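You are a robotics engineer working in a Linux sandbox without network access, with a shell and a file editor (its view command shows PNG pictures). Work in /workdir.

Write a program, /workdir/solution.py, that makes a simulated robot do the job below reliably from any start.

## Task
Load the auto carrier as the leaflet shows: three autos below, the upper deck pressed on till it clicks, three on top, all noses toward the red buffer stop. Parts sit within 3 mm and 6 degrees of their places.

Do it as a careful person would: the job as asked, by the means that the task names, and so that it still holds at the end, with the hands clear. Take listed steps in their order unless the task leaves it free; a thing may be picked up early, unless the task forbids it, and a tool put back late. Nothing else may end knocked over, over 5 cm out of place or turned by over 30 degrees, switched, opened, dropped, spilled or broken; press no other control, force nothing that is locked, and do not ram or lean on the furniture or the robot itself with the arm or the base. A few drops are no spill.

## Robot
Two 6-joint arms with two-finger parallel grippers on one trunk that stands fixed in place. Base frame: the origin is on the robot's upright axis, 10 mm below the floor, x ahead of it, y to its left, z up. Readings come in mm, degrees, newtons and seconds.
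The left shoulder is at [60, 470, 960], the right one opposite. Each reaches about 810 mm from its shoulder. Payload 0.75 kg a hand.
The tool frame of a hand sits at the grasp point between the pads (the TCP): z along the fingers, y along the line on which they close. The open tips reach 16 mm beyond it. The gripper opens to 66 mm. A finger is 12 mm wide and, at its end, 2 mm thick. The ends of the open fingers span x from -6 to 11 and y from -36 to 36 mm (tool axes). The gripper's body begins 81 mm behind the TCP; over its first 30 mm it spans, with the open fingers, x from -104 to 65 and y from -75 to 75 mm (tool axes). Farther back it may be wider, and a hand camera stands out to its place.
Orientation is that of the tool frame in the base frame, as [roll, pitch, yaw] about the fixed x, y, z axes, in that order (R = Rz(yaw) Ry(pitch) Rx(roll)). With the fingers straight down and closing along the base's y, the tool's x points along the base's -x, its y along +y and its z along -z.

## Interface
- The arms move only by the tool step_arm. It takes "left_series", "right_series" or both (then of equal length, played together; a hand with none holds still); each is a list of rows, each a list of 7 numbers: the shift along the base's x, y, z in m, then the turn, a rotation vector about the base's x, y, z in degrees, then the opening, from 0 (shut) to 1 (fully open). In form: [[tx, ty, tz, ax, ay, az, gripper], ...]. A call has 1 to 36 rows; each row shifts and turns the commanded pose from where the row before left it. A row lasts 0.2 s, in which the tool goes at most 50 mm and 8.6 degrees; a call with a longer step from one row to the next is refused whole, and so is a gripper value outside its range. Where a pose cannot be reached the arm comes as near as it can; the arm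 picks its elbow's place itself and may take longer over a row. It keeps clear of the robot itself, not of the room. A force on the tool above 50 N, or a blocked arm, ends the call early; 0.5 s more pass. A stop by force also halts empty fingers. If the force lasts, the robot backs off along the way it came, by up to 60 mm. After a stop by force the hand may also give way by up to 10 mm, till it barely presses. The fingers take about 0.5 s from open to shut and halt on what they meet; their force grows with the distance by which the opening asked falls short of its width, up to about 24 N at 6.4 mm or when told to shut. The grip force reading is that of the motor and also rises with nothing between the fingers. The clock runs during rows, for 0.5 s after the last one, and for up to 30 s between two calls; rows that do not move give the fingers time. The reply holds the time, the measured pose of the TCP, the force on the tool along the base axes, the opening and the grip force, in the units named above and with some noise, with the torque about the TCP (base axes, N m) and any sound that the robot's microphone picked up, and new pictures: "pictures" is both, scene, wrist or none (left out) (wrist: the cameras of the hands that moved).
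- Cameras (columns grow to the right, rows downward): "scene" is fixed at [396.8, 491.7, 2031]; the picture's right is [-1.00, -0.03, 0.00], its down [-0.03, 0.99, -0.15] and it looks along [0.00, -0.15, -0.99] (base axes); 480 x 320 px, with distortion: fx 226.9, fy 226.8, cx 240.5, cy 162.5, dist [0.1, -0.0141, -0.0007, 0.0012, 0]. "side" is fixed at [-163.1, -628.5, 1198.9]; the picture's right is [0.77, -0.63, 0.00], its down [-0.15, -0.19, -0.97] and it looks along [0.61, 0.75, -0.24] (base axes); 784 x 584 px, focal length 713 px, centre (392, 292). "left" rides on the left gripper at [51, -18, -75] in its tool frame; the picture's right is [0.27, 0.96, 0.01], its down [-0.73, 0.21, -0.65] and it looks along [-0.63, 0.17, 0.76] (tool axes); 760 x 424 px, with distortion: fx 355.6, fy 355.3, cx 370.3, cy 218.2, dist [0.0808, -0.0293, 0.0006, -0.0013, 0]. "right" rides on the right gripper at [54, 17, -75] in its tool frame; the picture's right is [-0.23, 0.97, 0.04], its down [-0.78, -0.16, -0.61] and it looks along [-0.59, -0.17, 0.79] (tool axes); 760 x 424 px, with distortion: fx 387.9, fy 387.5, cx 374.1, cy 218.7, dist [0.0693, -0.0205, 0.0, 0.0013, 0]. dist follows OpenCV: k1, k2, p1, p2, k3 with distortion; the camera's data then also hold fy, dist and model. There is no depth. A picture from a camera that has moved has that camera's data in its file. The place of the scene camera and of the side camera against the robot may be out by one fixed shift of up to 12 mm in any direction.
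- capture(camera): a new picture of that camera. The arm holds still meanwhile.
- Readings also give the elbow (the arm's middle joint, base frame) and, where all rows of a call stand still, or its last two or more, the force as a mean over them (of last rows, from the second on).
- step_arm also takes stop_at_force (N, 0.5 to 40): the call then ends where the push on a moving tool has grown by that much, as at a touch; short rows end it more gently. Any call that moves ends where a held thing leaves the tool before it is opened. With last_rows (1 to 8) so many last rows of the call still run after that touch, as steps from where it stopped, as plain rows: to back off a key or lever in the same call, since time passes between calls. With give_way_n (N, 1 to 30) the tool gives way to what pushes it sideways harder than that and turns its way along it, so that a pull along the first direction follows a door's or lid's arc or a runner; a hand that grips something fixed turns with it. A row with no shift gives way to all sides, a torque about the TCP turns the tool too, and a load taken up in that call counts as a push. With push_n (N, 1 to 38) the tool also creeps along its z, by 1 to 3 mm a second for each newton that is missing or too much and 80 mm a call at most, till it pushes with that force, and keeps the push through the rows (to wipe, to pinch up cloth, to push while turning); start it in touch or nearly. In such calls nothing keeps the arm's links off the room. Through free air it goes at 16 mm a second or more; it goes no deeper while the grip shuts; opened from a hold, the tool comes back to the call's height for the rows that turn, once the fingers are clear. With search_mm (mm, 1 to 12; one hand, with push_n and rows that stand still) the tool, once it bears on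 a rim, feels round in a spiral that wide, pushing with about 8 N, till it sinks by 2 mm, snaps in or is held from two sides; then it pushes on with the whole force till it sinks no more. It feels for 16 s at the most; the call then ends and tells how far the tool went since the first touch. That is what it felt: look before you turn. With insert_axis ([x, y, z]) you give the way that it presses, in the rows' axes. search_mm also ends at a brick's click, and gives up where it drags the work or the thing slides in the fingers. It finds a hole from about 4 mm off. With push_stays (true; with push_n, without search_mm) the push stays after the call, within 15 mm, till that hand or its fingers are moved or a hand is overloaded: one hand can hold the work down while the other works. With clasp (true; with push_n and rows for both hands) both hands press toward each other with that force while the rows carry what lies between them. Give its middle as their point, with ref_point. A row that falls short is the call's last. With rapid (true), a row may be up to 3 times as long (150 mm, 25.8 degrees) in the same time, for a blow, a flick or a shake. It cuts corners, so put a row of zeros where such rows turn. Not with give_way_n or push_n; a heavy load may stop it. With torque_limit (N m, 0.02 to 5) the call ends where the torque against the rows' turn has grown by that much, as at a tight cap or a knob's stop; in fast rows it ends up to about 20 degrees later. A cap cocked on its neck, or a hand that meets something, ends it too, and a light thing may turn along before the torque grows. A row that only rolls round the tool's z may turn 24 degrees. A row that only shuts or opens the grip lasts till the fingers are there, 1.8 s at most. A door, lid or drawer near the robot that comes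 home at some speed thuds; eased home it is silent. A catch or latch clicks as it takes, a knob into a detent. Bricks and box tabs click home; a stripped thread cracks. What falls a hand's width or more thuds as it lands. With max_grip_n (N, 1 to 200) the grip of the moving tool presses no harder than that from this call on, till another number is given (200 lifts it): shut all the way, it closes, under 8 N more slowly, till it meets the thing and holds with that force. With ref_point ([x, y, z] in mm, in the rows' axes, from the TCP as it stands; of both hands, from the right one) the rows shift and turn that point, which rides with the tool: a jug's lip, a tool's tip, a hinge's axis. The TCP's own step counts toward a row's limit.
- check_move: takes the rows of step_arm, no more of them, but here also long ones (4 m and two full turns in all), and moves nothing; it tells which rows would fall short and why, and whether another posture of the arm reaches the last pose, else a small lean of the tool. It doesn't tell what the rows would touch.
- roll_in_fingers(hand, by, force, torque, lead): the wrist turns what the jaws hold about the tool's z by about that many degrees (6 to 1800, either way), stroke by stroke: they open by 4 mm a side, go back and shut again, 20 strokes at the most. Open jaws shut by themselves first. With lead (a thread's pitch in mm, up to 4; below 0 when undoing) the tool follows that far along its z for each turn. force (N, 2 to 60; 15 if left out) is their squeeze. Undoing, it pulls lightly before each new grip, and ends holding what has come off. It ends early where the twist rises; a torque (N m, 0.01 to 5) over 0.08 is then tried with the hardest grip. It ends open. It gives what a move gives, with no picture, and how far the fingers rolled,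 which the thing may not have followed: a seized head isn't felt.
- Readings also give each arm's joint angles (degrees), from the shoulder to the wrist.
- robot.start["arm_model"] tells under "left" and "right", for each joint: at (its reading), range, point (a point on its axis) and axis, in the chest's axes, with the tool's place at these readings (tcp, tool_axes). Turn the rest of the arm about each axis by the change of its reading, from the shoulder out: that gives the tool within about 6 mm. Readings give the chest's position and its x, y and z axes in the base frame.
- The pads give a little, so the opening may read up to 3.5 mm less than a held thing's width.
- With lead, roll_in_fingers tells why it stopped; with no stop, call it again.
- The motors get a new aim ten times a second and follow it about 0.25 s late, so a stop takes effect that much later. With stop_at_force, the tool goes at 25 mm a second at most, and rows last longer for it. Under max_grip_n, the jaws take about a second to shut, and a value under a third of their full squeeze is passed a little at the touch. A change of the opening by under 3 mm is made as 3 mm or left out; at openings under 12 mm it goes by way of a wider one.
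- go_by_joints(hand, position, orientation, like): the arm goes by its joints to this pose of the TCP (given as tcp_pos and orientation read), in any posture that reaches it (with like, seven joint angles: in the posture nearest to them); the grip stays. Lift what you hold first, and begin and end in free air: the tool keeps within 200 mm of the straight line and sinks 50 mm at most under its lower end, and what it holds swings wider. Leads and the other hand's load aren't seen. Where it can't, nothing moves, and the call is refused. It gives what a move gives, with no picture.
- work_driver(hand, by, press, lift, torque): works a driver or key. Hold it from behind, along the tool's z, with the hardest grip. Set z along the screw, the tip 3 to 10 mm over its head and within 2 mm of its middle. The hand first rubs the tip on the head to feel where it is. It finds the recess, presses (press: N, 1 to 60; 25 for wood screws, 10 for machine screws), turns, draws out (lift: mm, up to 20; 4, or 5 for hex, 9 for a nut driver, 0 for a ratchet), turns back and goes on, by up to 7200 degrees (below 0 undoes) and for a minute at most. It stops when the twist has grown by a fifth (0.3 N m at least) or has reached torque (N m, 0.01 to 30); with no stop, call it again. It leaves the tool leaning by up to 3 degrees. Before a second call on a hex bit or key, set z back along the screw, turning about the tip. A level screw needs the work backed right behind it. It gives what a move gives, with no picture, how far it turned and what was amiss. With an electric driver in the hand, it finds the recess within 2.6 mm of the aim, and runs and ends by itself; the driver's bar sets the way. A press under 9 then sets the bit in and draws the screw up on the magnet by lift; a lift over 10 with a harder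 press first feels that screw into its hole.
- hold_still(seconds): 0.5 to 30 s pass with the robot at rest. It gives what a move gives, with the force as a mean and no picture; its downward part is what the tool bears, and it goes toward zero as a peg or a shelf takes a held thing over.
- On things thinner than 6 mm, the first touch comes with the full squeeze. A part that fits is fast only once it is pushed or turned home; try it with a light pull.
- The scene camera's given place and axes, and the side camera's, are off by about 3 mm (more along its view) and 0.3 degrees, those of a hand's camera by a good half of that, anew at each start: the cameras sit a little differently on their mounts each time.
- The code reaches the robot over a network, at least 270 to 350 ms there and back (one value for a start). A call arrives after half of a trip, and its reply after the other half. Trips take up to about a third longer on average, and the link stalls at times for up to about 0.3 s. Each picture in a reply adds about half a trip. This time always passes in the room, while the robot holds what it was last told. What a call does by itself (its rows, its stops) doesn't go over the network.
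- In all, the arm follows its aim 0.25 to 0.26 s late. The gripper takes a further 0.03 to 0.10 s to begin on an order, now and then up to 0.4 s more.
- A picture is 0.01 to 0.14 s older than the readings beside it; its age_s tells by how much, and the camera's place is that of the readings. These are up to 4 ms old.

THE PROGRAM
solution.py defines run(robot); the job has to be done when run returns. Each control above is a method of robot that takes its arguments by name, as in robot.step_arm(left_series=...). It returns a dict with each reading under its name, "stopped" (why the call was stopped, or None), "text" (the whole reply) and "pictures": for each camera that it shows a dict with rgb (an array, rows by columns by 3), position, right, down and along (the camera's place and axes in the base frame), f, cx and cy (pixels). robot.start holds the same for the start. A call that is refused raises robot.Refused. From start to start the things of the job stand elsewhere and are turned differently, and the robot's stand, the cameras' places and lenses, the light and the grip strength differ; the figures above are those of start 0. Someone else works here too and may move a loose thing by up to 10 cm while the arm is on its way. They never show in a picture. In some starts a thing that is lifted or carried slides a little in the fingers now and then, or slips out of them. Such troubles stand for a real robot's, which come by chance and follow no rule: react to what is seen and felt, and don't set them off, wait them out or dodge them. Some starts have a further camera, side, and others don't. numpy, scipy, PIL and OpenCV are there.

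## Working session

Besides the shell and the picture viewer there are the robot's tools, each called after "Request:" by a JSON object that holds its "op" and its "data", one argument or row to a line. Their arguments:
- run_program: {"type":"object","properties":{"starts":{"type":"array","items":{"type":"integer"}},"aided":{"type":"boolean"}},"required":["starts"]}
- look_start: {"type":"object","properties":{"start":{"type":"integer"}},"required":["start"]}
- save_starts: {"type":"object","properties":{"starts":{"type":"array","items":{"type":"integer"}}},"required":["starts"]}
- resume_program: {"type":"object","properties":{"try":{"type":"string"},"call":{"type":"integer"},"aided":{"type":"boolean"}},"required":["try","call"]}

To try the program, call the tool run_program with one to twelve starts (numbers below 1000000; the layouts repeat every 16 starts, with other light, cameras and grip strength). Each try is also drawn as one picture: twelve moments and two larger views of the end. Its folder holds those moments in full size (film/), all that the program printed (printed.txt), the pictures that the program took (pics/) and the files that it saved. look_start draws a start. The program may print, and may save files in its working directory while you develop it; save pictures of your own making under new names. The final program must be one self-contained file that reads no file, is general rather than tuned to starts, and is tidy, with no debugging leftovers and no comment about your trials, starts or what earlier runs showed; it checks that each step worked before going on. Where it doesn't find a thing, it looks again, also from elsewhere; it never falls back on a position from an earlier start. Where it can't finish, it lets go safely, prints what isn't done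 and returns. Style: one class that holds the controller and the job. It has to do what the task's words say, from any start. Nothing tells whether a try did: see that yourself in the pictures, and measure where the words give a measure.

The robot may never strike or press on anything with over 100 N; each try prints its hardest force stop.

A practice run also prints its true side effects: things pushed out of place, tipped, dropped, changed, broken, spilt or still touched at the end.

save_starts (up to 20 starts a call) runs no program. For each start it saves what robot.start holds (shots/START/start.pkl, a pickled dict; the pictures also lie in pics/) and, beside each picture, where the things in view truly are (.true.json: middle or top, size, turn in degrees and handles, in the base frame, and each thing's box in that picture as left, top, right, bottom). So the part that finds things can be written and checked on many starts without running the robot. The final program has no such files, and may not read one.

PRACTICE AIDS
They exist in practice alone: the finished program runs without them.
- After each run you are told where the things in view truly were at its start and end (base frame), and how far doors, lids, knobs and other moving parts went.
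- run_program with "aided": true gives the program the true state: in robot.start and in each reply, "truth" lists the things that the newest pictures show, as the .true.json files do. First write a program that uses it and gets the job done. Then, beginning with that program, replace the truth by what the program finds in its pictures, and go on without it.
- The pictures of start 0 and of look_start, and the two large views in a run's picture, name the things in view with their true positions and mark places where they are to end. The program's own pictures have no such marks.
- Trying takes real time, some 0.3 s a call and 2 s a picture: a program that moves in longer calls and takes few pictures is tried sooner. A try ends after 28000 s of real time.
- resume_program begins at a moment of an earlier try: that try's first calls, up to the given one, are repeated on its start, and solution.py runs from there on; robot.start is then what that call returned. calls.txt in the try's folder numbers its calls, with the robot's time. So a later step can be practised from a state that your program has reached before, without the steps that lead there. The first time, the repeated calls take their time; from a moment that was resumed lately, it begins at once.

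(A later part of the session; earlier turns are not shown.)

```bash
cd /workdir && sed -n 1,420p dev/job.py
```

```text
from arms import *
# ---- BEGIN
# --------------------------------------------------------------- the job

TROUBLES = (RuntimeError, ValueError, KeyError, cv2.error)
GRIP_FORCE = 18
PUSHES = (8, 16, 23, 30, 35, 38)
GRIP_TOLERANCE = (2, 1.2, 1.3, 1.5, 2, 1.5)
# How high above its seat a part is aimed for its release, and how high the deck stands till it is pressed home.
HOVER, UNPRESSED = 3.5, 1.3
# By kind of part and the side that it lies on: where the fingertips go (y, z), the width between
# them, and the roll at which the part is put down. A fallen part tips on from that roll by itself.
GRASPS = {("auto", 0): (0, 2.5, 21.8, 0), ("auto", 90): (0, 9.6, 13.0, 37), ("auto", 180): (0, 6.8, 21.8, 124),
          ("deck", 0): (0, 15, 34.2, 0), ("deck", 90): (9, 21.5, 9.4, 28)}
# How far a touched part, and an auto that rides on it, may have moved: along and about the base's axes.
NUDGED, SHAKEN = (3, 3, 0.7, 0.4, 0.4, 1.5), (4, 4, 2, 6, 6, 6)
# With more of its paint around it, a fit is a patch of some larger thing. Wood is too like the other paints for that.
MOST_CAMOUFLAGE = {"red": 0.2, "teal": 0.12, "blue": 0.12}
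PARKED = {"left": hand_pose((290, 300, 1100), -20), "right": hand_pose((290, -320, 1040), 20)}
LEAFLET_VIEWS = [hand_pose((x, y, 1100), yaw, lean) for x, y, yaw, lean in (
    (290, 400, 50, -15), (270, 470, 35, -20), (280, 400, 75, -15), (240, 460, 60, -20),
    (280, 530, 10, -18), (330, 430, 25, -15), (300, 340, 55, -20))]
# The space behind the deck where other things may stand. The hands keep out of it.
CLUTTER = shape([("white", [(x, y - back, z) for x, y in ends
                            for back, z in ((0, 0), (0, 60), (28, 128), (240, 128), (240, 0))])
                 for ends in (((-200, -60), (200, -60)), ((-230, 10), (-100, -75)))])


class AutoLoader:
    """Drives both arms, keeps track of the parts and loads the carrier."""

    def __init__(self, robot):
        self.robot = robot
        self.left, self.right = self.arms = [new_arm(hand, robot.start) for hand in ("left", "right")]
        self.left.other, self.right.other = self.right, self.left
        self.scale = 1.0
        self.table = 800.0
        self.things = {}
        self.stays = []
        self.last_seen = {}
        self.order = []
        self.loaded = set()
        self.brought = None
        self.placed = []
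        self.clicked = False
        self.upset = False
        self.setbacks = 0
        self.fixtures = {}
        self.page = None
        self.ground = None
        self.backdrop = None
        self.take_readings(robot.start)

    # ------------------------------------------------------------ moving

    def take_readings(self, reply):
        for arm in self.arms:
            arm.joints = backward(arm, read_pose(reply, arm.hand), np.array(reply[arm.hand + "_joint angles"])[JOINTS])
            arm.width = reply[arm.hand + "_gripper_width"]
        self.clicked |= any(sound in str(reply.get("heard")) for sound in ("snap", "click"))
        for line in reply["text"].splitlines():  #DEV
            if not line.startswith(("left", "right", "chest", "time_s", "stopped")): note("text", line[:200])  #DEV

    def tool(self, arm):
        return forward(arm, arm.joints + arm.offsets)[0]

    def holder(self, name):
        return next((arm for arm in self.arms if arm.held == name), None)

    def send(self, arm, steps, **options):
        """Run these shifts and turns of the command, up to a stop."""
        rows = []
        for step in steps:
            parts = 1 + int(max(norm(step[:3]) / 48, norm(step[3:]) / 8.5))
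            rows += [[*(step[:3] / parts / 1000).tolist(), *(step[3:] / parts).tolist(),
                      float(arm.opening / OPEN)]] * parts
        for first in range(0, len(rows), 36):
            reply = self.robot.step_arm(**{arm.hand + "_series": rows[first:first + 36]}, **options)
            self.take_readings(reply)
            if reply["stopped"]:
                note("stopped", reply["stopped"])  #DEV
                arm.command = command_for(arm, arm.joints, 0)
                doubt_play(arm)
                break
        if arm.held:
            self.put(arm.held, self.tool(arm) @ arm.hold)
            if arm.width < 4:
                name, arm.held = arm.held, None
                self.forget(name)
                self.last_seen[name][2, 3] = self.rest_height(name) + 35
                self.nudge("carrier")
                raise RuntimeError(f"the {title(name)} has slipped out of the fingers")
        return reply

    def drive(self, arm, *goals, pace=12, free=True, swing=60):
        """Take the tool through these true poses, leading each joint by its sag and dead band.

        No joint may turn by more than swing from one pose to the next.
        """
        way = [arm.joints + arm.offsets]
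        for goal in goals:
            joints = posture(arm, goal)
            if joints is None or np.abs(joints - way[-1]).max() > swing:
                raise RuntimeError(f"the {arm.hand} arm does not reach {goal[:3, 3].round()}")
            way += between(arm, way[-1], joints, pace)
        steps = []
        for a, b in zip(way, way[1:]):
            command = command_for(arm, b - arm.offsets, np.clip((b - a) / 0.1, -1, 1))
            steps.append(gap(arm.command, command))
            arm.command = command
        reply = self.send(arm, steps + [np.zeros(6)])
        if norm(reply[arm.hand + "_ft_force"]) > 30 and norm(gap(goals[-1], self.tool(arm))[:3]) > 15:
            self.relax(arm)
            doubt_play(arm)
            raise RuntimeError(f"something holds the {arm.hand} hand back")
        if free and not reply["stopped"]:
            went = way[-1] - way[-2] if len(steps) > 3 else arm.joints + arm.offsets - way[0]
            learn_play(arm, went, np.abs(way[-1] - way[0])[1:5].max())
        note("drive", arm.hand, len(steps), goals[-1][:3, 3], "err", gap(goals[-1], self.tool(arm)))  #DEV
        return reply

    def settle(self, arm, goal, tolerance):
        """Bring the tool to within a tolerance (along and about its axes) of a goal close by; False if held back."""
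        shortfall = np.zeros(3)
        for attempt in range(8):
            self.drive(arm, goal)
            miss = twist(inv(goal) @ self.tool(arm))
            if np.all(np.abs(miss) < np.multiply(tolerance, 1 + attempt / 6)):
                break
            shortfall += miss[:3]
            if norm(shortfall) > 12:
                self.relax(arm)
                doubt_play(arm)
                return False
        return True

    def relax(self, arm):
        """Stop pressing on whatever the tool touches."""
        command = command_for(arm, arm.joints, 0)
        step, arm.command = gap(arm.command, command), command
        self.send(arm, [step / 2] * 2)

    def set_opening(self, arm, opening):
        arm.opening = opening
        self.send(arm, [np.zeros(6)] * (3 if opening else 6), max_grip_n=GRIP_FORCE)

    def bulk(self, name):
        return bulk(name, round(self.scale, 2))

    def room(self, body, T, spared, margin=0):
        """How far a body at pose T is from the fixtures and, less a margin, from all parts but one."""
        gaps = [distance(body, T, *fixture) for fixture in self.fixtures.values()]
        gaps += [distance(body, T, self.bulk(name), thing.pose) - margin
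                 for name, thing in self.things.items() if name != spared]
        return min(gaps, default=np.inf)

    def apart(self, arm, hand, T):
        """How far an arm's hand at pose T is from the other hand."""
        return distance(hand, T, bulk("hand", OPEN), self.tool(arm.other))

    def passable(self, arm, route):
        """Whether the hand and its load keep clear of everything on the way through these poses."""
        postures = [posture(arm, T) for T in route]
        if any(joints is None for joints in postures):
            return False
        hand = bulk("hand", round(max(arm.width, arm.opening)))
        bodies = [(hand, np.eye(4))] + ([(self.bulk(arm.held), arm.hold)] if arm.held else [])
        nearest = min(self.apart(arm, hand, self.tool(arm)) - 2, 16)
        for first, last in zip(postures, postures[1:]):
            for joints in between(arm, first, last, 25):
                T = forward(arm, joints)[0]
                if self.apart(arm, hand, T) < nearest or any(
                        self.room(body, T @ U, arm.held, 15) < 0 or self.trespasses(body, T @ U) for body, U in bodies):
                    return False
        return True

    def outside(self, points):
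        """How far these points lie outside the ground on which the job's parts were found."""
        return (points[..., :2] @ self.ground[:, :2].T + self.ground[:, 2]).max(-1)

    def trespasses(self, body, T):
        """Whether a body at pose T is low over the rest of the table, where other things stand."""
        points = apply(T, body.spots[::3])
        return self.ground is not None and np.any((self.outside(points) > 30) & (points[:, 2] < self.table + 75))

    def travel(self, arm, goal):
        """Go up, across and down to a goal, by the lowest free way."""
        arm.parked = False
        here = self.tool(arm)
        for height in (50, 70, 90, 115, 150, 200, 250, 300):
            first, last = (raised(arm, T, self.table + height) for T in (here, goal))
            hub = (330, arm.points[1, 1] / 4, max(first[2, 3], last[2, 3]))
            for stops in ([], [(first[:3, 3], last)], [(last[:3, 3], first)], [(hub, first), (hub, last)]):
                route = [first, *(raised(arm, shift(*place) @ scaled(T, 0), 0) for place, T in stops), last]
                if self.passable(arm, route) and akin(arm, last, goal):
                    if self.drive(arm, *route, goal, pace=35, swing=360)["stopped"]:
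                        raise RuntimeError(f"the {arm.hand} arm was stopped on its way")
                    return
        raise RuntimeError(f"the {arm.hand} hand has no free way")

    def park(self, arm):
        if not arm.parked and not arm.held:
            self.travel(arm, PARKED[arm.hand])
            arm.parked = True

    # ------------------------------------------------------------ seeing

    def snap(self, arm):
        """A new picture from a hand camera, with the fingers masked out."""
        picture = self.robot.capture(camera=arm.hand)["pictures"][arm.hand]
        arm.joints = backward(arm, camera_pose(picture) @ inv(arm.mount), arm.joints)
        view = develop(picture)
        if arm.width > OPEN - 2 and len(arm.mount_errors) < 7:
            learn_mount(arm, view)
        view.arm, view.joints = arm, arm.joints
        view.pose, tool, _ = true_camera(arm, arm.joints)
        view.clear &= 1 - outline(view, fingers(arm.width), inv(view.pose) @ tool, 4)
        view.clear[:8] = 0
        view.fits = []  #DEV
        shot(view)  #DEV
        return view

    def in_view(self, view, T):
        """A pose in the base frame as one in the camera's frame and in the parts' nominal size."""
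        return scaled(inv(view.pose) @ T, 1 / self.scale)

    def in_base(self, view, T):
        return view.pose @ scaled(T, self.scale)

    def rest_height(self, name):
        return self.table + (35.0 if name == "carrier" else 5.5) * self.scale

    def base(self, name):
        """The part with which one goes along once it is loaded."""
        return "carrier" if name in ["deck", *self.order[:3]] else "deck"

    def seat(self, name):
        """Where a part belongs, in the frame of its base."""
        if name not in AUTOS:
            return np.eye(4)
        level, bay = divmod(self.order.index(name), 3)
        return scaled(shift(BAYS[bay], 0, level * DECK_FLOOR), self.scale)

    def riders(self, name, T):
        """The poses of the parts that are loaded on one at pose T."""
        return {rider: T @ self.seat(rider) for rider in self.loaded if self.base(rider) == name}

    def unhidden(self, view, name, T):
        """The pixels in which neither the fingers nor the other parts hide a part at pose T."""
        clear = view.clear.copy()
        own = outline(view, BODIES[name], self.in_view(view, T))
        poses = {other: thing.pose for other, thing in self.things.items() if other != name}
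        for other, U in (poses | self.riders(name, T)).items():
            U = self.in_view(view, U)
            if U[2, 3] < 20:
                continue
            cover = outline(view, BODIES[other], U, 3)
            rows, columns = (a[::1 + len(a) // 100] for a in np.nonzero(own & cover))
            if len(rows):
                mine = cast(BODIES[name], *rays_through(view, self.in_view(view, T), columns, rows))[0]
                theirs = cast(BODIES[other], *rays_through(view, U, columns, rows))[0]
                both = np.isfinite(mine + theirs)
                if 2 * (theirs < mine)[both].sum() > both.sum():
                    clear &= 1 - cover
        return clear

    def match(self, view, name, guess, doubt, clear, slack):
        """Fit a part to the picture from a guess that may be some slack (mm) off, and rate the fit."""
        guess = self.in_view(view, guess)
        reach = int(np.clip(slack * view.K[0, 0] / norm(guess[:3, 3]), 5, 26))
        found = fit(view, BODIES[name], guess, doubt, clear, (reach, reach // 2 + 2, 4, 3))
        found.paint = agreement(view, BODIES[name], found.pose, clear)
        found.shown = showing(view, BODIES[name], found.pose)
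        found.score = found.share * found.paint * min(found.count / 50, 1)
        found.merit = found.score * found.count ** 0.5
        return found

    def search(self, view, name, radius, side):
        """Fits of a part, lying on this side, at its likeliest poses around the place where it was last seen."""
        if held := view.arm.held:
            cover = outline(view, BODIES[held], self.in_view(view, self.things[held].pose), 8)
            view = amended(view, clear=view.clear & (1 - cover))
        last = self.things[name].pose if name in self.things else self.last_seen[name]
        heights = [last[2, 3]] + [self.rest_height(name)] * bool(abs(last[2, 3] - self.rest_height(name)) > 10)
        guesses = [guess for z in heights for guess in likely_poses(
            view, BODIES[name], np.append(last[:2, 3], z), radius, self.scale, 3 if side else 4, side)]

        def fitted(guess):
            if name in AUTOS:
                return self.match(view, name, guess, (6, 6, 12, 6, 6, 8), view.clear, 6)
            return self.match(view, name, guess, (12, 12, 15, 5, 5, 5), self.unhidden(view, name, guess), 10)

        if name in AUTOS:
            fits = [fitted(guess @ turn(z=flip)) for guess in guesses for flip in (0, 180)]
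            fits = [found for found in fits
                    if found.score > 0.4 or camouflage(view, BODIES[name], found.pose) < MOST_CAMOUFLAGE.get(name, 1)]
        else:
            fits = [fitted(shift(*nearer * (view.pose - guess)[:3, 3]) @ facing(guess, last))
                    for guess in guesses for nearer in (-0.06, 0, 0.06)]
            fits.sort(key=lambda found: -found.merit)
            fits += [fitted(self.in_base(view, found.pose @ shift(bay))) for found in fits[:1] for bay in BAYS]
        lowest = self.rest_height(name) - (80 if self.ground is None else 22)
        return [found for found in fits if found.shown > 0.55 and self.in_base(view, found.pose)[2, 3] > lowest]

    def sight(self, view, name, radius=0):
        """A part's pose by this picture, or None. With a radius, it is also sought that far from where it was.

        A fit at the expected pose is believed more readily than one elsewhere, and rules out
        those that differ from it mainly in depth. A part in a hand cannot be far from where that holds it.
        """
        thing, fits, confirmed = self.things.get(name), [], False
        if thing and showing(view, BODIES[name], self.in_view(view, thing.pose)) > (0.4 if name in AUTOS else 0.15):
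            if self.ground is None:
                doubt, slack = (12, 12, 12, 4, 4, 4), 10
            else:
                doubt, slack = ((3, 3, 2, 4, 4, 4) if name in AUTOS else (2, 2, 1, 0.7, 0.7, 1.5)), 4
            mix_ups = [turn(z=180)] if name in AUTOS else [shift(bay * self.scale) for bay in BAYS if bay]
            guesses = [thing.pose] + [thing.pose @ mix_up for mix_up in mix_ups if radius]
            fits = [self.match(view, name, T, doubt, self.unhidden(view, name, T), slack) for T in guesses]
            if self.ground is not None and norm(gap(thing.pose, self.in_base(view, fits[0].pose))) < 9:
                fits[0].score += 0.07
                confirmed = fits[0].score > 0.3
            fits[0].merit *= 1.15
        elif thing and self.ground is not None:
            return None
        if radius and not (fits and fits[0].score > 0.48):
            for side in (0, 90, 180) if self.upset and name != "carrier" else (0,):
                fits += self.search(view, name, radius, side)
        if thing and self.holder(name):
            fits = [found for found in fits if norm(gap(thing.pose, self.in_base(view, found.pose))[:3]) < 35]
        if confirmed:
            fits = [found for found in fits if not in_line(fits[0].pose, found.pose)]
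        found = max(fits, key=lambda found: found.merit, default=None)
        self.fits = fits  #DEV
        if found: note("  see", name, len(fits), "%.2f %.2f %d" % (found.share, found.paint, found.count), gap(thing.pose, self.in_base(view, found.pose)) if thing else twist(self.in_base(view, found.pose))[:3].round(), side_of(self.in_base(view, found.pose)) or "")  #DEV
        if found: view.fits.append((name, found.pose))  #DEV
        if found is None or found.score < 0.25:
            return None
        self.enter(view, name, found)
        return self.in_base(view, found.pose)

    def forget(self, name):
        self.last_seen[name] = self.things.pop(name).pose.copy()

    def put(self, name, T, doubt=(100,) * 6):
        """Note that a part has come to a new pose, give or take a doubt along and about the base's axes."""
        grounded = self.ground is None or name == "carrier"
        level = grounded or abs(T[2, 3] - self.rest_height(name)) < 9 and tilt(T) < 4
        self.things[name] = Record(name=name, pose=T, anchor=T, doubt=np.array(doubt), sightings=[],
                                   grounded=grounded, level=level)
        for rider, U in self.riders(name, T).items():
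            self.put(rider, U, SHAKEN if rider in AUTOS else NUDGED)

    def nudge(self, name):
        """Note that a part and its load may have been shifted a little."""
        if name in self.things:
            self.put(name, self.things[name].pose, NUDGED)

    def enter(self, view, name, found):
        """Add a fit to the sightings of a part. If it does not agree with them, the part has moved."""
        wobble = inv(axes(found.pose)) @ lever(found.pose[:3, 3]) * np.repeat([0.3, 0.2], 3)
        spread = (12 if name == "carrier" else 3) * inv(found.info + 1e-3 * np.eye(6)) + wobble @ wobble.T
        sighting = Record(arm=view.arm, joints=view.joints, eye=view.pose[:3, 3], pose=found.pose,
                          weight=np.linalg.cholesky(inv(spread)).T, misfit=0.0)
        T = self.in_base(view, found.pose)
        leap = 60 if self.ground is None else 20 if name == "carrier" else 8
        if name not in self.things or np.abs(gap(self.things[name].pose, T)).max() > leap:
            self.put(name, T)
        thing = self.things[name]
        if not thing.sightings:
            self.stays.append(thing)
        thing.sightings.append(sighting)
        self.adjust()
        view.pose = true_camera(view.arm, view.joints)[0]
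        if sighting.misfit > 12: note("  misfit", name, sighting.misfit)  #DEV
        if sighting.misfit > 40 and len(thing.sightings) > 1 and found.shown > 0.5 * (name not in AUTOS):
            thing.sightings.pop()
            self.put(name, T)
            self.enter(view, name, found)

    def adjust(self):
        """Refine the arms' errors, the parts' size, the table's height and all poses from all sightings."""
        size = 14 + 6 * len(self.stays)
        for sweep in range(8):
            H, g = np.zeros((size, size)), np.zeros(size)

            def add(index, J, residual, trust=1.0):
                H[np.ix_(index, index)] += trust * J.T @ J
                g[index] -= trust * J.T @ residual

            add([12, 13], np.diag([1 / 0.06, 1 / 20]), [(self.scale - 1) / 0.06, (self.table - 800) / 20])
            for k, arm in enumerate(self.arms):
                at_work = forward(arm, np.array([35, 35, 70, 0, 75, 0]))[1][:3] / 8
                J = np.vstack([np.eye(6) / 3, at_work])
                add(6 * k + np.arange(6), J, J @ arm.offsets)
            for k, stay in enumerate(self.stays):
                own = 14 + 6 * k + np.arange(6)
                add(own, np.diag(1 / stay.doubt), gap(stay.anchor, stay.pose) / stay.doubt)
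                if stay.level:
                    slant = np.degrees([-stay.pose[1, 2], stay.pose[0, 2]]) / 0.7
                    add(own[3:5], np.eye(2) / 0.7, slant, 1 / (1 + slant @ slant / 4))
                if stay.grounded:
                    above = (stay.pose[2, 3] - self.rest_height(stay.name)) / 2
                    add([own[2], 13], np.array([[0.5, -0.5]]), [above], 1 / (1 + above ** 2 / 4))
                for seen in stay.sightings:
                    camera, tool, J = true_camera(seen.arm, seen.joints)
                    T = camera @ scaled(seen.pose, self.scale)
                    ray = T[:3, 3] - camera[:3, 3]
                    weight = seen.weight @ axes(T).T
                    J = np.c_[lever(T[:3, 3] - tool[:3, 3]) @ J, np.r_[ray / self.scale, 0, 0, 0], -np.eye(6)]
                    residual = weight @ gap(stay.pose, T)
                    seen.misfit = residual @ residual if sweep else seen.misfit
                    add(np.r_[6 * (seen.arm is self.right) + np.arange(6), 12, own], weight @ J, residual,
                        1 / (1 + seen.misfit / 12))
            step = np.linalg.solve(H, g)
            self.left.offsets += step[:6]
            self.right.offsets += step[6:12]
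            self.scale += step[12]
            self.table += step[13]
            for stay, change in zip(self.stays, step[14:].reshape(-1, 6)):
```

```bash
cd /workdir && sed -n 420,760p dev/job.py
```

```text
            for stay, change in zip(self.stays, step[14:].reshape(-1, 6)):
                stay.pose = moved(stay.pose, change)
            if sweep and np.abs(step).max() < 0.1:
                break
        self.sd = np.sqrt(np.diag(inv(H)))  #DEV

    def spots(self, *names):
        """Points all over these parts."""
        return np.vstack([apply(self.things[name].pose, self.bulk(name).spots) for name in names])

    def vantage(self, arm, points, choices):
        """A picture of these points from the best of some (cost, pose) choices, where the hand hides few of them."""
        self.park(arm.other)
        lens, eye, hand = arm.lens, inv(arm.true_mount), bulk("hand", OPEN)
        clear = lens.clear & (1 - outline(lens, fingers(arm.width if arm.held else OPEN), eye))
        if arm.held:
            clear &= 1 - outline(lens, self.bulk(arm.held), eye @ arm.hold)
        clear = cv2.erode(clear, np.ones((21, 21)), borderValue=0)
        rated = []
        for cost, T in choices:
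            within = raised(arm, T, 0)
            hidden = 1 - sample(clear, project(lens, apply(eye @ inv(within), points))[None]).mean()
            rated.append((cost + 15 * hidden + norm(gap(T, within)) / 60, within))
        for _, goal in sorted(rated, key=lambda choice: choice[0]):
            if posture(arm, goal, roomy=True) is not None and self.room(hand, goal, arm.held) > 22:
                self.open_wide(arm)
                self.travel(arm, goal)
                return self.snap(arm)
        raise RuntimeError(f"the {arm.hand} camera cannot be brought over {points.mean(0).round()}")

    def look(self, arm, points, away, taken):
        """A picture of these points from this far away, from a side unlike those of the pictures taken."""
        here, eye, choices = self.tool(arm), arm.mount[:3, 3], []
        aims = [(19, -2.5 * eye[1], 0), (12, -4.5 * eye[1], 0)] if arm.held else [(9, 0, 0), (20, 0, 0)]
        for yaw, lean, roll, ray in product(range(0, 360, 15), (5, 25), (0, -15, 15), TIP + aims - eye):
            T = turn(z=yaw) @ turn(x=roll) @ hand_pose((0, 0, 0), 0, lean)
            T = shift(*points.mean(0) - apply(T, eye + away * ray / norm(ray))) @ T
            alike = sum(np.exp(-(norm(gap(view.pose, T @ arm.mount)[3:]) / 60) ** 2) for view in taken)
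            choices.append((norm(gap(here, T)[3:]) / 150 + 3 * alike + abs(roll) / 30, T))
        taken.append(self.vantage(arm, points, choices))
        return taken[-1]

    def open_wide(self, arm):
        """Lift the fingers clear of the parts, and have them open on their next move."""
        if arm.held or arm.opening == OPEN:
            return
        for _ in range(4):
            T = self.tool(arm)
            if all(distance(bulk("hand", width), T, self.bulk(name), thing.pose) > 10
                   for name, thing in self.things.items() for width in (round(arm.width), OPEN)):
                break
            self.drive(arm, raised(arm, T, tips(T)[2] + 30), pace=35)
        arm.opening = OPEN

    def locate(self, name):
        """A part's pose. If it is not known, look for it where it was, and then all over the table."""
        if name not in self.things and self.holder(name):
            self.check_hold(self.snap(self.holder(name)))
        views, last = [], self.last_seen[name]
        for x, y in [last[:2, 3]] * 3 + [(440, -250), (440, 0), (440, 250)]:
            if name not in self.things:
                self.last_seen[name] = shift(x, y, last[2, 3]) @ scaled(last, 0)
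                arm = self.left if y > 40 or self.left.held else self.right
                area = [apply(self.last_seen[name], self.bulk(name).spots[::8]), around((x, y, last[2, 3]), 70)]
                self.sight(self.look(arm, np.vstack(area), 270 if name in AUTOS else 340, views), name, 220)
        if name not in self.things:
            self.last_seen[name] = last
            raise RuntimeError(f"the {title(name)} is not to be seen")
        return self.things[name].pose

    # --------------------------------------------------------- surveying

    def read_leaflet(self):
        """The autos in the leaflet's order: below and then on top, each from the rear to the buffer stop."""
        arm, costs = self.left, np.zeros((6, 6))
        orders = np.array(list(permutations(range(6))))
        self.drive(arm, raised(arm, self.tool(arm), 1100), pace=35)
        for goal in LEAFLET_VIEWS:
            self.drive(arm, goal, pace=35, swing=360)
            view = self.snap(arm)
            H = find_page(view)
            if H is None:
                continue
            self.page = Record(joints=view.joints, pose=page_pose(view, H)[0])
            for bay, cost in drawn_autos(view, H):
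                costs[bay] += cost
            totals = costs[range(6), orders].sum(1)
            best, second = np.argsort(totals)[:2]
            note("leaflet", orders[best], totals[best], totals[second])  #DEV
            if totals[second] - totals[best] > 18:
                self.fence_leaflet()
                return [list(AUTOS)[k] for k in orders[best]]
        raise RuntimeError("the leaflet cannot be read")

    def fence_leaflet(self):
        """Keep the hands out of a margin around the leaflet, which stands on the table like a tent."""
        camera = true_camera(self.left, self.page.joints)[0]
        foot = apply(camera @ self.page.pose, (PAGE[0] / 2, PAGE[1], 0))
        size = np.clip((self.table - camera[2, 3]) / (foot[2] - camera[2, 3]), 0.95, 1.05)
        page = camera @ scaled(self.page.pose, size)
        ridge = apply(page, (size * PAGE[0] / 2, 0, 0))
        depth, height = size * PAGE[1] * np.sin(np.radians([PAGE_LEAN, 90 - PAGE_LEAN]))
        profile = [(-18, 15), (18, 15), (55, -height), (-depth - 25, -height)]
        tent = [(side * (size * PAGE[0] / 2 + 15), y, z) for side in (1, -1) for y, z in profile]
        self.fixtures["leaflet"] = shape([("white", tent)]), pose(ridge, (0, 0, heading(page)))

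    def survey(self, arm, names, centre):
        """Find these parts, and look at them from enough sides to learn the arm's errors."""
        views = []
        for count in range(10):
            known = [name for name in names if name in self.things]
            middle = self.spots(*known).mean(0) if known else np.append(centre, self.rest_height(names[0]))
            if known == names:
                view = self.look(arm, self.spots(*names), 290, views)
            else:
                view = self.look(arm, around(middle, 100), 350, views)
            for name in names:
                self.last_seen[name] = shift(*middle[:2], self.rest_height(name))
                self.sight(view, name, 260)
            self.fence_leaflet()
            self.upset |= count > 4
            note("survey", arm.offsets, np.median(arm.mount_errors, 0)[:3], self.scale, self.table)  #DEV
            if count >= 3 and all(name in self.things and len(self.things[name].sightings) > (len(names) == 1) + 1
                                  for name in names):
                return views
        missing = [title(name) for name in names if name not in self.things]
        if missing:
            raise RuntimeError("not to be seen: " + ", ".join(missing))
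        return views

    def buffer_redness(self, views, T):
        """How red the pictures are where the buffer stop would be with the carrier at pose T."""
        beam = np.array([(131.3, y, 1.4) for y in range(-12, 13, 2)])
        values = []
        for view in views:
            pixels = project(view, apply(self.in_view(view, T), beam))[None]
            values += list(tone(sample(view.smooth, pixels))[sample(view.clear, pixels) > 0, 0])
        note("redness", len(values), np.mean(values or [0.0]))  #DEV
        return np.mean(values + [0.65] * 3)

    def survey_table(self):
        """Find all parts, then fit them afresh in all pictures with what has been learnt of the arms."""
        views = self.survey(self.left, ["carrier"], (460, 250)) + self.survey(self.right, ["deck", *AUTOS], (450, -110))
        for view in views:
            view.pose = true_camera(view.arm, view.joints)[0]
        carrier = self.things["carrier"]
        carrier.pose = max((carrier.pose, carrier.pose @ turn(z=180)), key=lambda T: self.buffer_redness(views, T))
        self.put("carrier", carrier.pose)
        for view, name in product(views, self.things):
            wanted = name == "carrier" or view.arm is self.left
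            if wanted and showing(view, BODIES[name], self.in_view(view, self.things[name].pose)) > 0.6:
                self.sight(view, name)
        self.stays = [stay for stay in self.stays if stay is not carrier]
        self.adjust()
        self.fence_leaflet()
        self.ground = ConvexHull(self.spots(*self.things)[:, :2]).equations
        self.backdrop = facing(self.things["deck"].pose, turn(z=90))
        self.fence_clutter("deck")

    def fence_clutter(self, name):
        """Keep the hands out of the space behind the deck's first place.

        If a part is found in that space again and again, the space is taken to begin behind the part.
        """
        for depth in range(0, 90 if self.setbacks > 1 else 1, 3):
            fence = self.fixtures["clutter"] = CLUTTER, self.backdrop @ shift(y=-depth)
            if distance(self.bulk(name), self.things[name].pose, *fence) > min(4 * self.setbacks, 22):
                break

    # ---------------------------------------------------------- planning

    def side(self, name):
        """The side on which a part lies, or lay when it was taken up."""
        return self.holder(name).job.side if self.holder(name) else side_of(self.things[name].pose)

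    def grips(self, name, side=0, offsets=None, leans=range(-25, 36, 5)):
        """Ways to hold a part, as jobs that lead nowhere yet. A grip is the tool's pose in the part's frame.

        After repeated setbacks the costs are shuffled, so that other ways get their turn.
        """
        kind, pitch, lifts = ("auto", 8, (0, 3)) if name in AUTOS else (name, 18, (0,))
        if (kind, abs(side)) not in GRASPS:
            return []
        y, z, width, edge = GRASPS[kind, abs(side)]
        middle = scaled(pose((0, y * np.sign(side), z), (-side, 0, 0)), self.scale)
        if side:
            offsets, leans, lifts = [0], range(-20, 21, 5), (0,)
        jobs, chance = [], np.random.default_rng(self.setbacks)
        for flip, lean, offset, margin, lift in product(
                (180, 0), leans, offsets or pitch * np.arange(-2, 3), (13, 7), lifts):
            cost = ((lean - 10) / 20) ** 2 + (offset / pitch) ** 2 * (not offsets)
            cost += 3 * (chance.random() * self.setbacks > 1)
            jobs.append(Record(cost=cost + 0.3 * (flip == 0) + 2 * (margin < 10) + 2 * lift, side=side, lift=lift,
                               grip=middle @ hand_pose((offset, 0, 0), flip, lean), edge=edge * np.sign(side),
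                               width=width * self.scale, opening=round(width * self.scale) + margin, poses=[]))
        return jobs

    def rolled(self, name, job, T, roll):
        """The part's pose and the grip on it, if the hand is rolled about the part's length at pose T.

        Where the part is taken, the hand alone is rolled, and its fingers keep clear of the ground.
        Later the part rolls with it.
        """
        if job.poses:
            return shift(z=abs(np.radians(roll)) * job.width / 2) @ T @ turn(x=roll), job.grip
        up = turn(x=job.side)[2, :3]
        pivot = shift(*tips(job.grip) + (4 if name in AUTOS else 7) * up)
        grip = pivot @ turn(x=roll) @ inv(pivot) @ job.grip
        for up in (up, T[2, :3]):
            ground = self.scale * (BODIES[name].spots @ up).min()
            lowest = (apply(grip, bulk("hand", job.opening).spots) @ up).min()
            grip = shift(*up * max(ground + 2 + job.lift - lowest, 0)) @ grip
        return T, grip

    def stance(self, arm, name, job, T, limit):
        """A job continued to the part's pose T with the best roll about its length, or None."""
        rolls = np.array([0] if job.side and job.poses else [0, 2, -2, 4, -4, 8, -8, 12, -12, 16, -16, 20, -20])
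        wrist = apply(job.grip, (0, 0, -WRIST))
        wrists = apply(T, Rotation.from_euler("x", rolls[:, None], degrees=True).apply(wrist))
        reach = norm(wrists + (0, 0, 30) - arm.points[1])
        costs = job.cost + (rolls / (3 if job.poses or job.side else 5)) ** 2 + (np.maximum(reach - 520, 0) / 45) ** 2
        hand, best = bulk("hand", job.opening), None
        for cost, roll in sorted(zip(costs[reach < REACH - 4], rolls[reach < REACH - 4])):
            if cost >= limit:
                break
            U, grip = self.rolled(name, job, T, roll)
            if posture(arm, U @ grip, roomy=True) is None:
                continue
            if arm.other.held and any(self.apart(arm, hand, shift(z=z) @ U @ grip) < 22 for z in range(0, 140, 20)):
                continue
            cost += max(3 - self.room(hand, U @ grip, name), 0) ** 2
            if cost < limit:
                limit, best = cost, amended(job, cost=cost, grip=grip, poses=job.poses + [U])
                best.roll = getattr(job, "roll", ()) + (int(roll),)  #DEV
        return best

    def plan(self, arm, name, jobs, poses, limit=60, span=0):
        """These jobs, each continued to one of these poses: the best one, and then those within a span of it."""
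        plans = []
        for job, T in product(sorted(jobs, key=lambda job: job.cost), poses):
            if job.cost < limit and (job := self.stance(arm, name, job, T, limit)):
                plans.append(job)
                limit = min(limit, job.cost + span)
        return sorted((job for job in plans if job.cost <= limit), key=lambda job: job.cost)

    def takes(self, arm, name, grips=None):
        """The ways in which an arm can take a part where it is, or the one in which it holds it."""
        source = self.things[name].pose
        if arm.held:
            return [amended(arm.job, cost=0, grip=inv(arm.hold), poses=[source])]
        return self.plan(arm, name, grips or self.grips(name, self.side(name)), [source], span=8)

    def free_spots(self, arm, name):
        """Poses for a part on the ground between the arms, each with its cost: the even and central ones first."""
        middle = np.array([400, -10, self.table + 3])
        view = self.look(arm, around(middle, 90), 330, [])
        for other in self.things.keys() & AUTOS.keys() - self.loaded - {arm.held}:
            self.sight(view, other, 130 * (other == name))
        grid, pixels = plan_view(view, middle, 200, 2)
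        tones = cv2.GaussianBlur(tone(sample(view.smooth, pixels)) * STRESS, (0, 0), 1.5)
        rough = norm(cv2.morphologyEx(tones, cv2.MORPH_GRADIENT, np.ones((3, 3))))
        rough[sample(view.clear, pixels) == 0] = 0.3
        rough += np.maximum(self.outside(grid) - 20, 0) / (1 if name in AUTOS else 70)
        self.rough = rough  #DEV
        spots, half = [], 20 if name in AUTOS else 58
        for yaw in range(0, 180, 30):
            footprint = np.zeros((2 * half + 1,) * 2, np.uint8)
            cv2.fillConvexPoly(footprint, np.int32(cv2.boxPoints(((half, half), (2 * half - 6, 22), yaw)).round()), 1)
            costs = 25 * cv2.dilate(rough, footprint)[::6, ::6] + (norm(grid[::6, ::6] - middle) / 150) ** 2
            spots += [(cost, *place[:2], yaw) for cost, place in zip(costs.flat, grid[::6, ::6].reshape(-1, 3))]
        spots, chosen = np.array(sorted(spots)), []
        while len(spots) and spots[0, 0] < 30 and len(chosen) < 160:
            cost, x, y, yaw = spots[0]
            spot = pose((x, y, middle[2]), (0, 0, yaw))
            free = self.outside(spot[:3, 3]) < 0 and self.room(self.bulk(name), spot, name) > 16
            chosen += [(cost, spot), (cost, spot @ turn(z=180))] * bool(free)
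            spots = spots[norm(spots[:, 1:] - spots[0, 1:]) > 28 * free]
        return chosen

    def plan_relay(self, arm, name, target):
        """How an arm can put a part on a spot where it rights itself, or from which the left arm can load it."""
        spots = self.free_spots(arm, name)
        takes, gives = self.takes(arm, name), self.plan(self.left, name, self.grips(name), [target], span=5)
        best, limit = [], 80
        for count, (cost, spot) in enumerate(spots):
            if not (takes and gives) or cost > limit or best and count > 30:
                break
            if takes[0].side:
                spot = spot @ scaled(lying(BODIES[name], takes[0].edge), self.scale)
            elif onward := self.plan(self.left, name, gives, [spot], gives[0].cost + 4 + 2 * self.setbacks):
                cost += 2 * onward[0].cost
            else:
                continue
            for job in self.plan(arm, name, takes, [spot], limit - cost):
                best, limit = [job], job.cost + cost
                note("  relay", count, spot[:2, 3], heading(spot), cost, job.cost)  #DEV
        return best

    def plan_handover(self):
        """How the right arm can take the deck by one end and hold it out, with the way down to its middle free."""
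        source = self.things["deck"].pose
        end = -np.sign(source[1, 0])
        grips = []
        for job in self.grips("deck", 0, [70 * end, 84 * end], range(-35, 36, 5)):
            free = (end * apply(job.grip, bulk("hand", OPEN).spots)[:, 0]).min()
            if free > 5:
                grips.append(amended(job, cost=job.cost + max(48 - free, 0) / 3))
        takes = self.takes(self.right, "deck", grips)
        for height in (45, 60, 80):
            spots = [pose((x, y, self.table + height), (0, 0, -90 * end)) for x in (400, 440) for y in (0, 30)]
            spots = [spot for spot in spots if self.room(self.bulk("deck"), spot, "deck") > 18]
            if jobs := self.plan(self.right, "deck", takes, spots):
                return jobs
        return []

    # ---------------------------------------------------------- handling

    def pick(self, arm, name, job):
        """Take hold of a part as planned, looking at it again on the way down.

        If the fingers meet the ground early, the part lies that much higher than it looked.
        """
        note("pick", arm.hand, name, job.cost, "side", job.side, "roll", job.roll, tips(job.grip), "lean", np.degrees(np.arcsin(job.grip[2, 0])), job.opening)  #DEV

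        def above(T, height):
            return shift(z=height) @ T @ job.grip

        def look_again(T, radius, slack):
            if self.sight(self.snap(arm), name, radius) is None:
                self.forget(name)
            elif np.abs(gap(T, self.things[name].pose)).max() < slack:
                return self.things[name].pose
            raise RuntimeError(f"the {title(name)} is not where it was")

        self.park(arm.other)
        self.open_wide(arm)
        self.travel(arm, above(job.poses[0], 45))
        T = look_again(job.poses[0], 150, 20)
        arm.opening = job.opening
        self.drive(arm, above(T, 22))
        T = look_again(T, 70, 8)
```

```bash
cd /workdir && sed -n 760,1095p dev/job.py
```

```text
        T = look_again(T, 70, 8)
        self.drive(arm, above(T, 6))
        if not self.settle(arm, above(T, 0), GRIP_TOLERANCE):
            T = shift(z=np.clip(gap(above(T, -2), self.tool(arm))[2], 0, 7)) @ T
            if not self.settle(arm, above(T, 0), GRIP_TOLERANCE):
                raise RuntimeError(f"something keeps the fingers from the {title(name)}")
        arm.hold = inv(self.tool(arm)) @ T
        arm.hold[1, 3] -= apply(arm.hold, tips(job.grip))[1]
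        self.set_opening(arm, 0)
        note("gripped", arm.width, job.width, tips(inv(arm.hold)))  #DEV
        if not -6 < arm.width - job.width < 1 + 3 * bool(job.side):
            self.set_opening(arm, min(max(arm.width + 8, job.opening), OPEN))
            raise RuntimeError(f"the fingers missed the {title(name)}")
        arm.held, arm.job = name, job
        self.loaded.discard(name)
        if arm.other.held:
            self.relax(arm.other)
            self.let_go(arm.other)
            self.park(arm.other)

    def check_hold(self, view):
        """Measure how the part sits in the fingers. That it has slid is believed only of a much better fit."""
        arm = view.arm
        T = true_camera(arm, view.joints)[1] @ arm.hold
        doubt, trust = ((3, 1, 0.4, 0.6, 0.6, 2), 1.5) if arm.held in AUTOS else ((3, 1, 2, 3, 5, 2), 1.1)
        fits = [self.match(view, arm.held, T, doubt, view.clear, 3)]
        fits[0].merit *= trust
        if fits[0].score * trust < 0.4:
            fits += [self.match(view, arm.held, T @ pose((x, 0, z), (0, pitch, 0)), (5, 1, 3, 3, 8, 2), view.clear, 5)
                     for x, z, pitch in product((-8, 0, 8), (0, -3), (-12, 0, 12))]
        found = max(fits, key=lambda found: found.merit)
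        view.fits.append((arm.held, found.pose))  #DEV
        change = inv(T) @ self.in_base(view, found.pose)
        note("  hold", len(fits), "%.2f %.2f %d" % (found.share, found.paint, found.count), twist(change))  #DEV
        if found.score > 0.2:
            arm.hold, T = arm.hold @ change, T @ change
        self.put(arm.held, T)

    def let_go(self, arm):
        """Release the held part where it is, and draw the fingers clear of it."""
        arm.held = None
        self.set_opening(arm, arm.job.width + 9)
        T = self.tool(arm)
        way = (0, 0, 1) - T[2, 1] * T[:3, 1]
        self.drive(arm, raised(arm, shift(*32 * way / max(way[2], 0.3)) @ T, 0), pace=10)

    def lower(self, arm):
        """Lower the held part till it is felt to rest, and release it."""
        top = self.tool(arm)
        height = apply(top @ arm.hold, self.scale * BODIES[arm.held].spots)[:, 2].min() - self.table
        for depth in np.arange(height + 3, 6, -6)[::-1]:
            self.drive(arm, shift(z=-depth) @ top, pace=4, free=False)
            if gap(top, self.tool(arm))[2] > 2.2 - depth:
                break
        self.relax(arm)
        self.let_go(arm)

    def set_down(self, arm, spot):
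        """Put the held part on the table or the board."""
        name = arm.held
        self.travel(arm, shift(z=29) @ spot @ inv(arm.hold))
        self.check_hold(self.snap(arm))
        self.drive(arm, shift(z=10) @ spot @ inv(arm.hold))
        self.lower(arm)
        if arm.job.side:
            self.forget(name)

    def lay_aside(self, arm):
        """Put the held part on a free spot, or else back where it was taken."""
        for limit, (_, spot) in product((8, 30), self.free_spots(arm, arm.held)):
            for job in self.plan(arm, arm.held, self.takes(arm, arm.held), [spot], limit):
                return self.set_down(arm, job.poses[1])
        return self.set_down(arm, arm.job.poses[0])

    def hold_out(self, arm, spot):
        """Bring the held part to a pose in the air."""
        self.travel(arm, spot @ inv(arm.hold))
        self.check_hold(self.snap(arm))
        self.drive(arm, spot @ inv(arm.hold))

    def follow(self, view, name):
        """A part's pose by a picture that may show too little of it for a fit. Its paints must then be in place."""
        T = self.sight(view, name)
        if T is None:
            T = self.things[name].pose
            if agreement(view, BODIES[name], self.in_view(view, T), self.unhidden(view, name, T)) < 0.34:
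                self.forget(name)
                raise RuntimeError(f"the {name} is not where it was")
        return T

    def inspect(self, name, taken):
        """A close picture of a part that has been touched, in which it is found again."""
        view = self.look(self.left, self.spots(name), 165 if name in AUTOS else 220, taken)
        if self.sight(view, name, 130) is None:
            self.forget(name)
            raise RuntimeError(f"the {title(name)} is not where it was put")
        return view

    def place(self, arm, hover):
        """Release the held part at a pose just above its seat, which is given in the frame of its base."""
        name, base = arm.held, self.base(arm.held)
        sink = 1.8 if name in AUTOS else 0.5

        def above(B, height):
            return shift(z=height) @ B @ hover @ inv(arm.hold)

        def miss(B):
            ends = np.array([(side * (17 if name in AUTOS else 108) * self.scale, 0, 0) for side in (1, -1)])
            off = apply(inv(B @ hover) @ self.tool(arm) @ arm.hold, ends) - ends
            note("  miss", off.ravel())  #DEV
            return np.abs(off[:, :2]).max(0)

        self.placed.append(name)
        B = self.things[base].pose
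        if name in AUTOS:
            self.travel(arm, raised(arm, above(B, 27), 0))
            view = self.snap(arm)
        else:
            asides = [(z / 50 + abs(y) / 80, above(B, z) @ shift(x, y))
                      for x, y, z in product((0, -30), (-90, -65, 65, 90), (37, 60, 90))]
            view = self.vantage(arm, self.spots(base), [aside for aside in asides if akin(arm, aside[1], above(B, 0))])
        self.check_hold(view)
        B = self.follow(view, base)
        self.drive(arm, above(B, 25), above(B, 10))
        for attempt in range(8):
            if not self.settle(arm, above(B, 4.5 - sink), (1, 0.6, 1.5, 1, 1, 0.6)):
                raise RuntimeError(f"something keeps the {title(name)} from its seat")
            view = self.snap(arm)
            self.check_hold(view)
            B = self.follow(view, base) if name in AUTOS else B
            tolerance = np.multiply((1.6 if name in AUTOS else 1.2, 1), 1 + attempt / 8)
            if np.all(miss(B) < tolerance) or attempt == 7:
                self.drive(arm, above(B, -sink), pace=4, free=False)
                if np.all(miss(B) < tolerance) or self.clicked and name == "deck":
                    break
                if name == "deck" and miss(B).max() > 3.5:
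                    self.nudge(base)
                    raise RuntimeError("the deck has dragged on the carrier")
        self.let_go(arm)
        self.nudge(base)

    def press_deck(self):
        """Push on the middle of the deck with shut fingers."""
        arm, deck = self.left, self.things["deck"].pose
        ways = [Record(cost=(lean / 3) ** 2, grip=hand_pose((0, 0, DECK_FLOOR * self.scale), flip, lean),
                       side=0, lift=0, opening=0, poses=[]) for flip in (0, 180) for lean in range(-15, 16, 5)]
        for way in self.plan(arm, "deck", ways, [deck])[:1]:
            self.travel(arm, raised(arm, shift(z=45) @ deck @ way.grip, 0))
            touch = self.follow(self.snap(arm), "deck") @ way.grip
            arm.opening = 0
            self.drive(arm, shift(z=20) @ touch, pace=8)
            if not self.settle(arm, shift(z=7) @ touch, (3, 2, 3, 3, 3, 3)):
                raise RuntimeError("something keeps the fingers from the deck")
            self.push(arm)
            self.draw_back(arm, shift(z=30) @ touch)

    def push(self, arm):
        """Push along the fingers, harder and harder, till something clicks.

        The command sinks into the work by about 1 mm a newton. The rows undo the swerve that this gives the wrist.
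        """
        T, J = forward(arm, arm.joints)
        swerve = J[:, 3:] @ np.linalg.solve(J, np.r_[T[:3, 2], 0, 0, 0])[3:]
        for force, deeper in zip(PUSHES, np.diff(PUSHES, prepend=-7)):
            arm.command = moved(arm.command @ shift(z=deeper), -deeper * swerve)
            self.send(arm, [-deeper * swerve / 5] * 5 + [np.zeros(6)] * 6, push_n=force)
            note("push", force, gap(T, forward(arm, arm.joints)[0]), swerve)  #DEV
            if self.clicked:
                break

    def draw_back(self, arm, goal):
        """Leave what the tool has pressed on, for a goal above it, however deep the command has sunk."""
        for _ in range(5):
            doubt_play(arm)
            self.drive(arm, goal, pace=8)
            if gap(goal, self.tool(arm))[2] > -6:
                return
        raise RuntimeError(f"the {arm.hand} hand does not come free")

    # ------------------------------------------------------------- steps

    def stray(self, name):
        """By how many tolerances a part is off its seat; at least two while it has not been seen there.

        The tolerances lie well within the job's, and widen a little for a part that was placed again.
        """
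        thing, target = self.things[name], self.things[self.base(name)].pose @ self.seat(name)
        if self.holder(name):
            return np.inf
        if name in AUTOS:
            body, tolerance = shift(z=6), (2.6, 2.6, 12, 7, 4, 2.7)
        else:
            body, tolerance = shift(z=DECK_FLOOR), (3.3, 3.3, 3, 6, 1.3, 0.75)
            target = facing(target, thing.pose) @ shift(z=UNPRESSED)
        T, target = thing.pose @ body, target @ body
        off = twist(inv(target) @ (slid(T, thing.sightings[-1].eye, target[2, 3]) if thing.sightings else T))
        off[2] = T[2, 3] - target[2, 3]
        if norm(off[:3]) < 30 and thing.sightings: note("seated?", name, off)  #DEV
        leeway = min(0.92 + 0.08 * self.placed.count(name), 1.3)
        return max(norm(off / tolerance) / leeway, 0 if thing.sightings else 2)

    def seated(self, name):
        """Whether a part is in its seat. While that is in doubt, pictures from other sides decide."""
        views = []
        while 1 < (stray := self.stray(name)) < 5 and len(views) < 3:
            view = self.inspect(name, views)
            if name in AUTOS:
                self.follow(view, self.base(name))
        return stray <= 1

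    def advance(self, name):
        """Take a part one stage nearer to its seat. The left arm loads; the right one brings things to it.

        A part that has just been brought is loaded from where it is, even if that is awkward.
        Before the deck goes on, and after a placing was broken off, the autos already on the base must be in place.
        """
        (left, right), base = self.arms, self.base(name)
        B = self.things[base].pose
        target = B @ self.seat(name) @ shift(z=HOVER)
        if not self.holder(name):
            self.fence_clutter(name)
        takes = {arm.hand: self.takes(arm, name) for arm in self.arms}
        helper = min(self.arms, key=lambda arm: (not arm.held, takes[arm.hand][0].cost if takes[arm.hand] else np.inf))
        relayed = name in AUTOS or self.side(name)
        direct, detour = [], []
        if not self.side(name) and right.held not in AUTOS:
            direct = self.plan(left, name, takes["left"], [target] if name in AUTOS else [target, target @ turn(z=180)])
        if not direct or direct[0].cost > 6 and not (left.held or right.held or name == self.brought):
            if not relayed:
                helper, detour = right, [] if left.held else self.plan_handover()
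            elif not direct or helper is right:
                detour = self.plan_relay(helper, name, target)
        if not direct + detour:
            if not self.holder(name):
                self.forget(name)
            raise RuntimeError(f"there is no way to take the {title(name)}")
        arm, job = (helper, detour[0]) if detour else (left, direct[0])
        to_check = [auto for auto in self.order if auto in self.riders(base, B)] if arm.held or name == "deck" else []
        if not arm.held:
            self.pick(arm, name, job)
        if detour:
            (self.set_down if relayed else self.hold_out)(arm, job.poses[1])
            self.brought = name
        elif all(auto in self.things and self.seated(auto) for auto in to_check):
            self.place(arm, inv(B) @ job.poses[1])
        else:
            self.lay_aside(arm)
            self.load_level(to_check)

    def attempt(self, step, *arguments):
        """What a step reports, or None if it meets with a setback."""
        try:
            return step(*arguments)
        except (*TROUBLES, self.robot.Refused) as setback:
            note("SETBACK", setback if isinstance(setback, RuntimeError) else traceback.format_exc())  #DEV
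            print(f"Setback: {setback}.")
            self.upset = True
            self.setbacks += 1
            self.brought = None
            return None

    def persist(self, step, tries, failure):
        """Repeat a step till it reports that its aim is reached."""
        for _ in range(tries):
            keep(self)  #DEV
            if self.attempt(step):
                self.setbacks = 0
                return
        raise TimeoutError(failure)

    def load(self, name):
        """Bring a part into its seat, from wherever it is."""
        def step():
            self.locate(self.base(name))
            self.locate(name)
            return name == "deck" and self.clicked or self.seated(name) or self.advance(name)

        self.persist(step, 14, f"the {title(name)} could not be put in its place")
        self.loaded.add(name)

    def load_level(self, names):
        """Load these autos, and see that all of them are still in their bays."""
        for _ in range(6):
            for name in names:
                self.load(name)
            if all(self.things[name].sightings for name in names):
                return
        raise TimeoutError(f"the autos do not stay in their bays on the {self.base(names[0])}")

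    def fit_deck(self):
        """Set the deck into its sockets and press it home. From then on the carrier goes where the deck goes."""
        def step():
            self.load("deck")
            self.loaded.remove("deck")
            self.press_deck()
            self.put("deck", self.things["deck"].pose, NUDGED if self.clicked else (5,) * 6)
            self.inspect("deck", [])
            if not self.clicked:
                self.advance("deck")
            return self.clicked

        self.clicked = False
        self.persist(step, 5, "the deck does not click into place")
        self.loaded.add("carrier")
        self.put("deck", facing(self.things["deck"].pose, self.things["carrier"].pose), (2, 2, 2, 1, 1, 1))

    def work(self):
        steps = ["the autos below", "the upper deck", "the autos on top"]
        try:
            self.order = self.read_leaflet()
            self.survey_table()
            self.load_level(self.order[:3])
            steps.pop(0)
            self.fit_deck()
            steps.pop(0)
            self.load_level(self.order[3:])
            print("The carrier is loaded.")
        except (*TROUBLES, TimeoutError, self.robot.Refused) as failure:
            note(traceback.format_exc())  #DEV
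            print(f"Stopped, as {failure}. Not done: {', '.join(steps)}.")
        for arm in self.arms:
            self.withdraw(arm)

    def withdraw(self, arm):
        """Put down whatever the hand still holds, and take it clear."""
        for put_down in (self.lay_aside, self.lower):
            if arm.held:
                self.attempt(put_down, arm)
        self.attempt(self.open_wide, arm)
        self.attempt(self.park, arm)


def run(robot):
    AutoLoader(robot).work()
```

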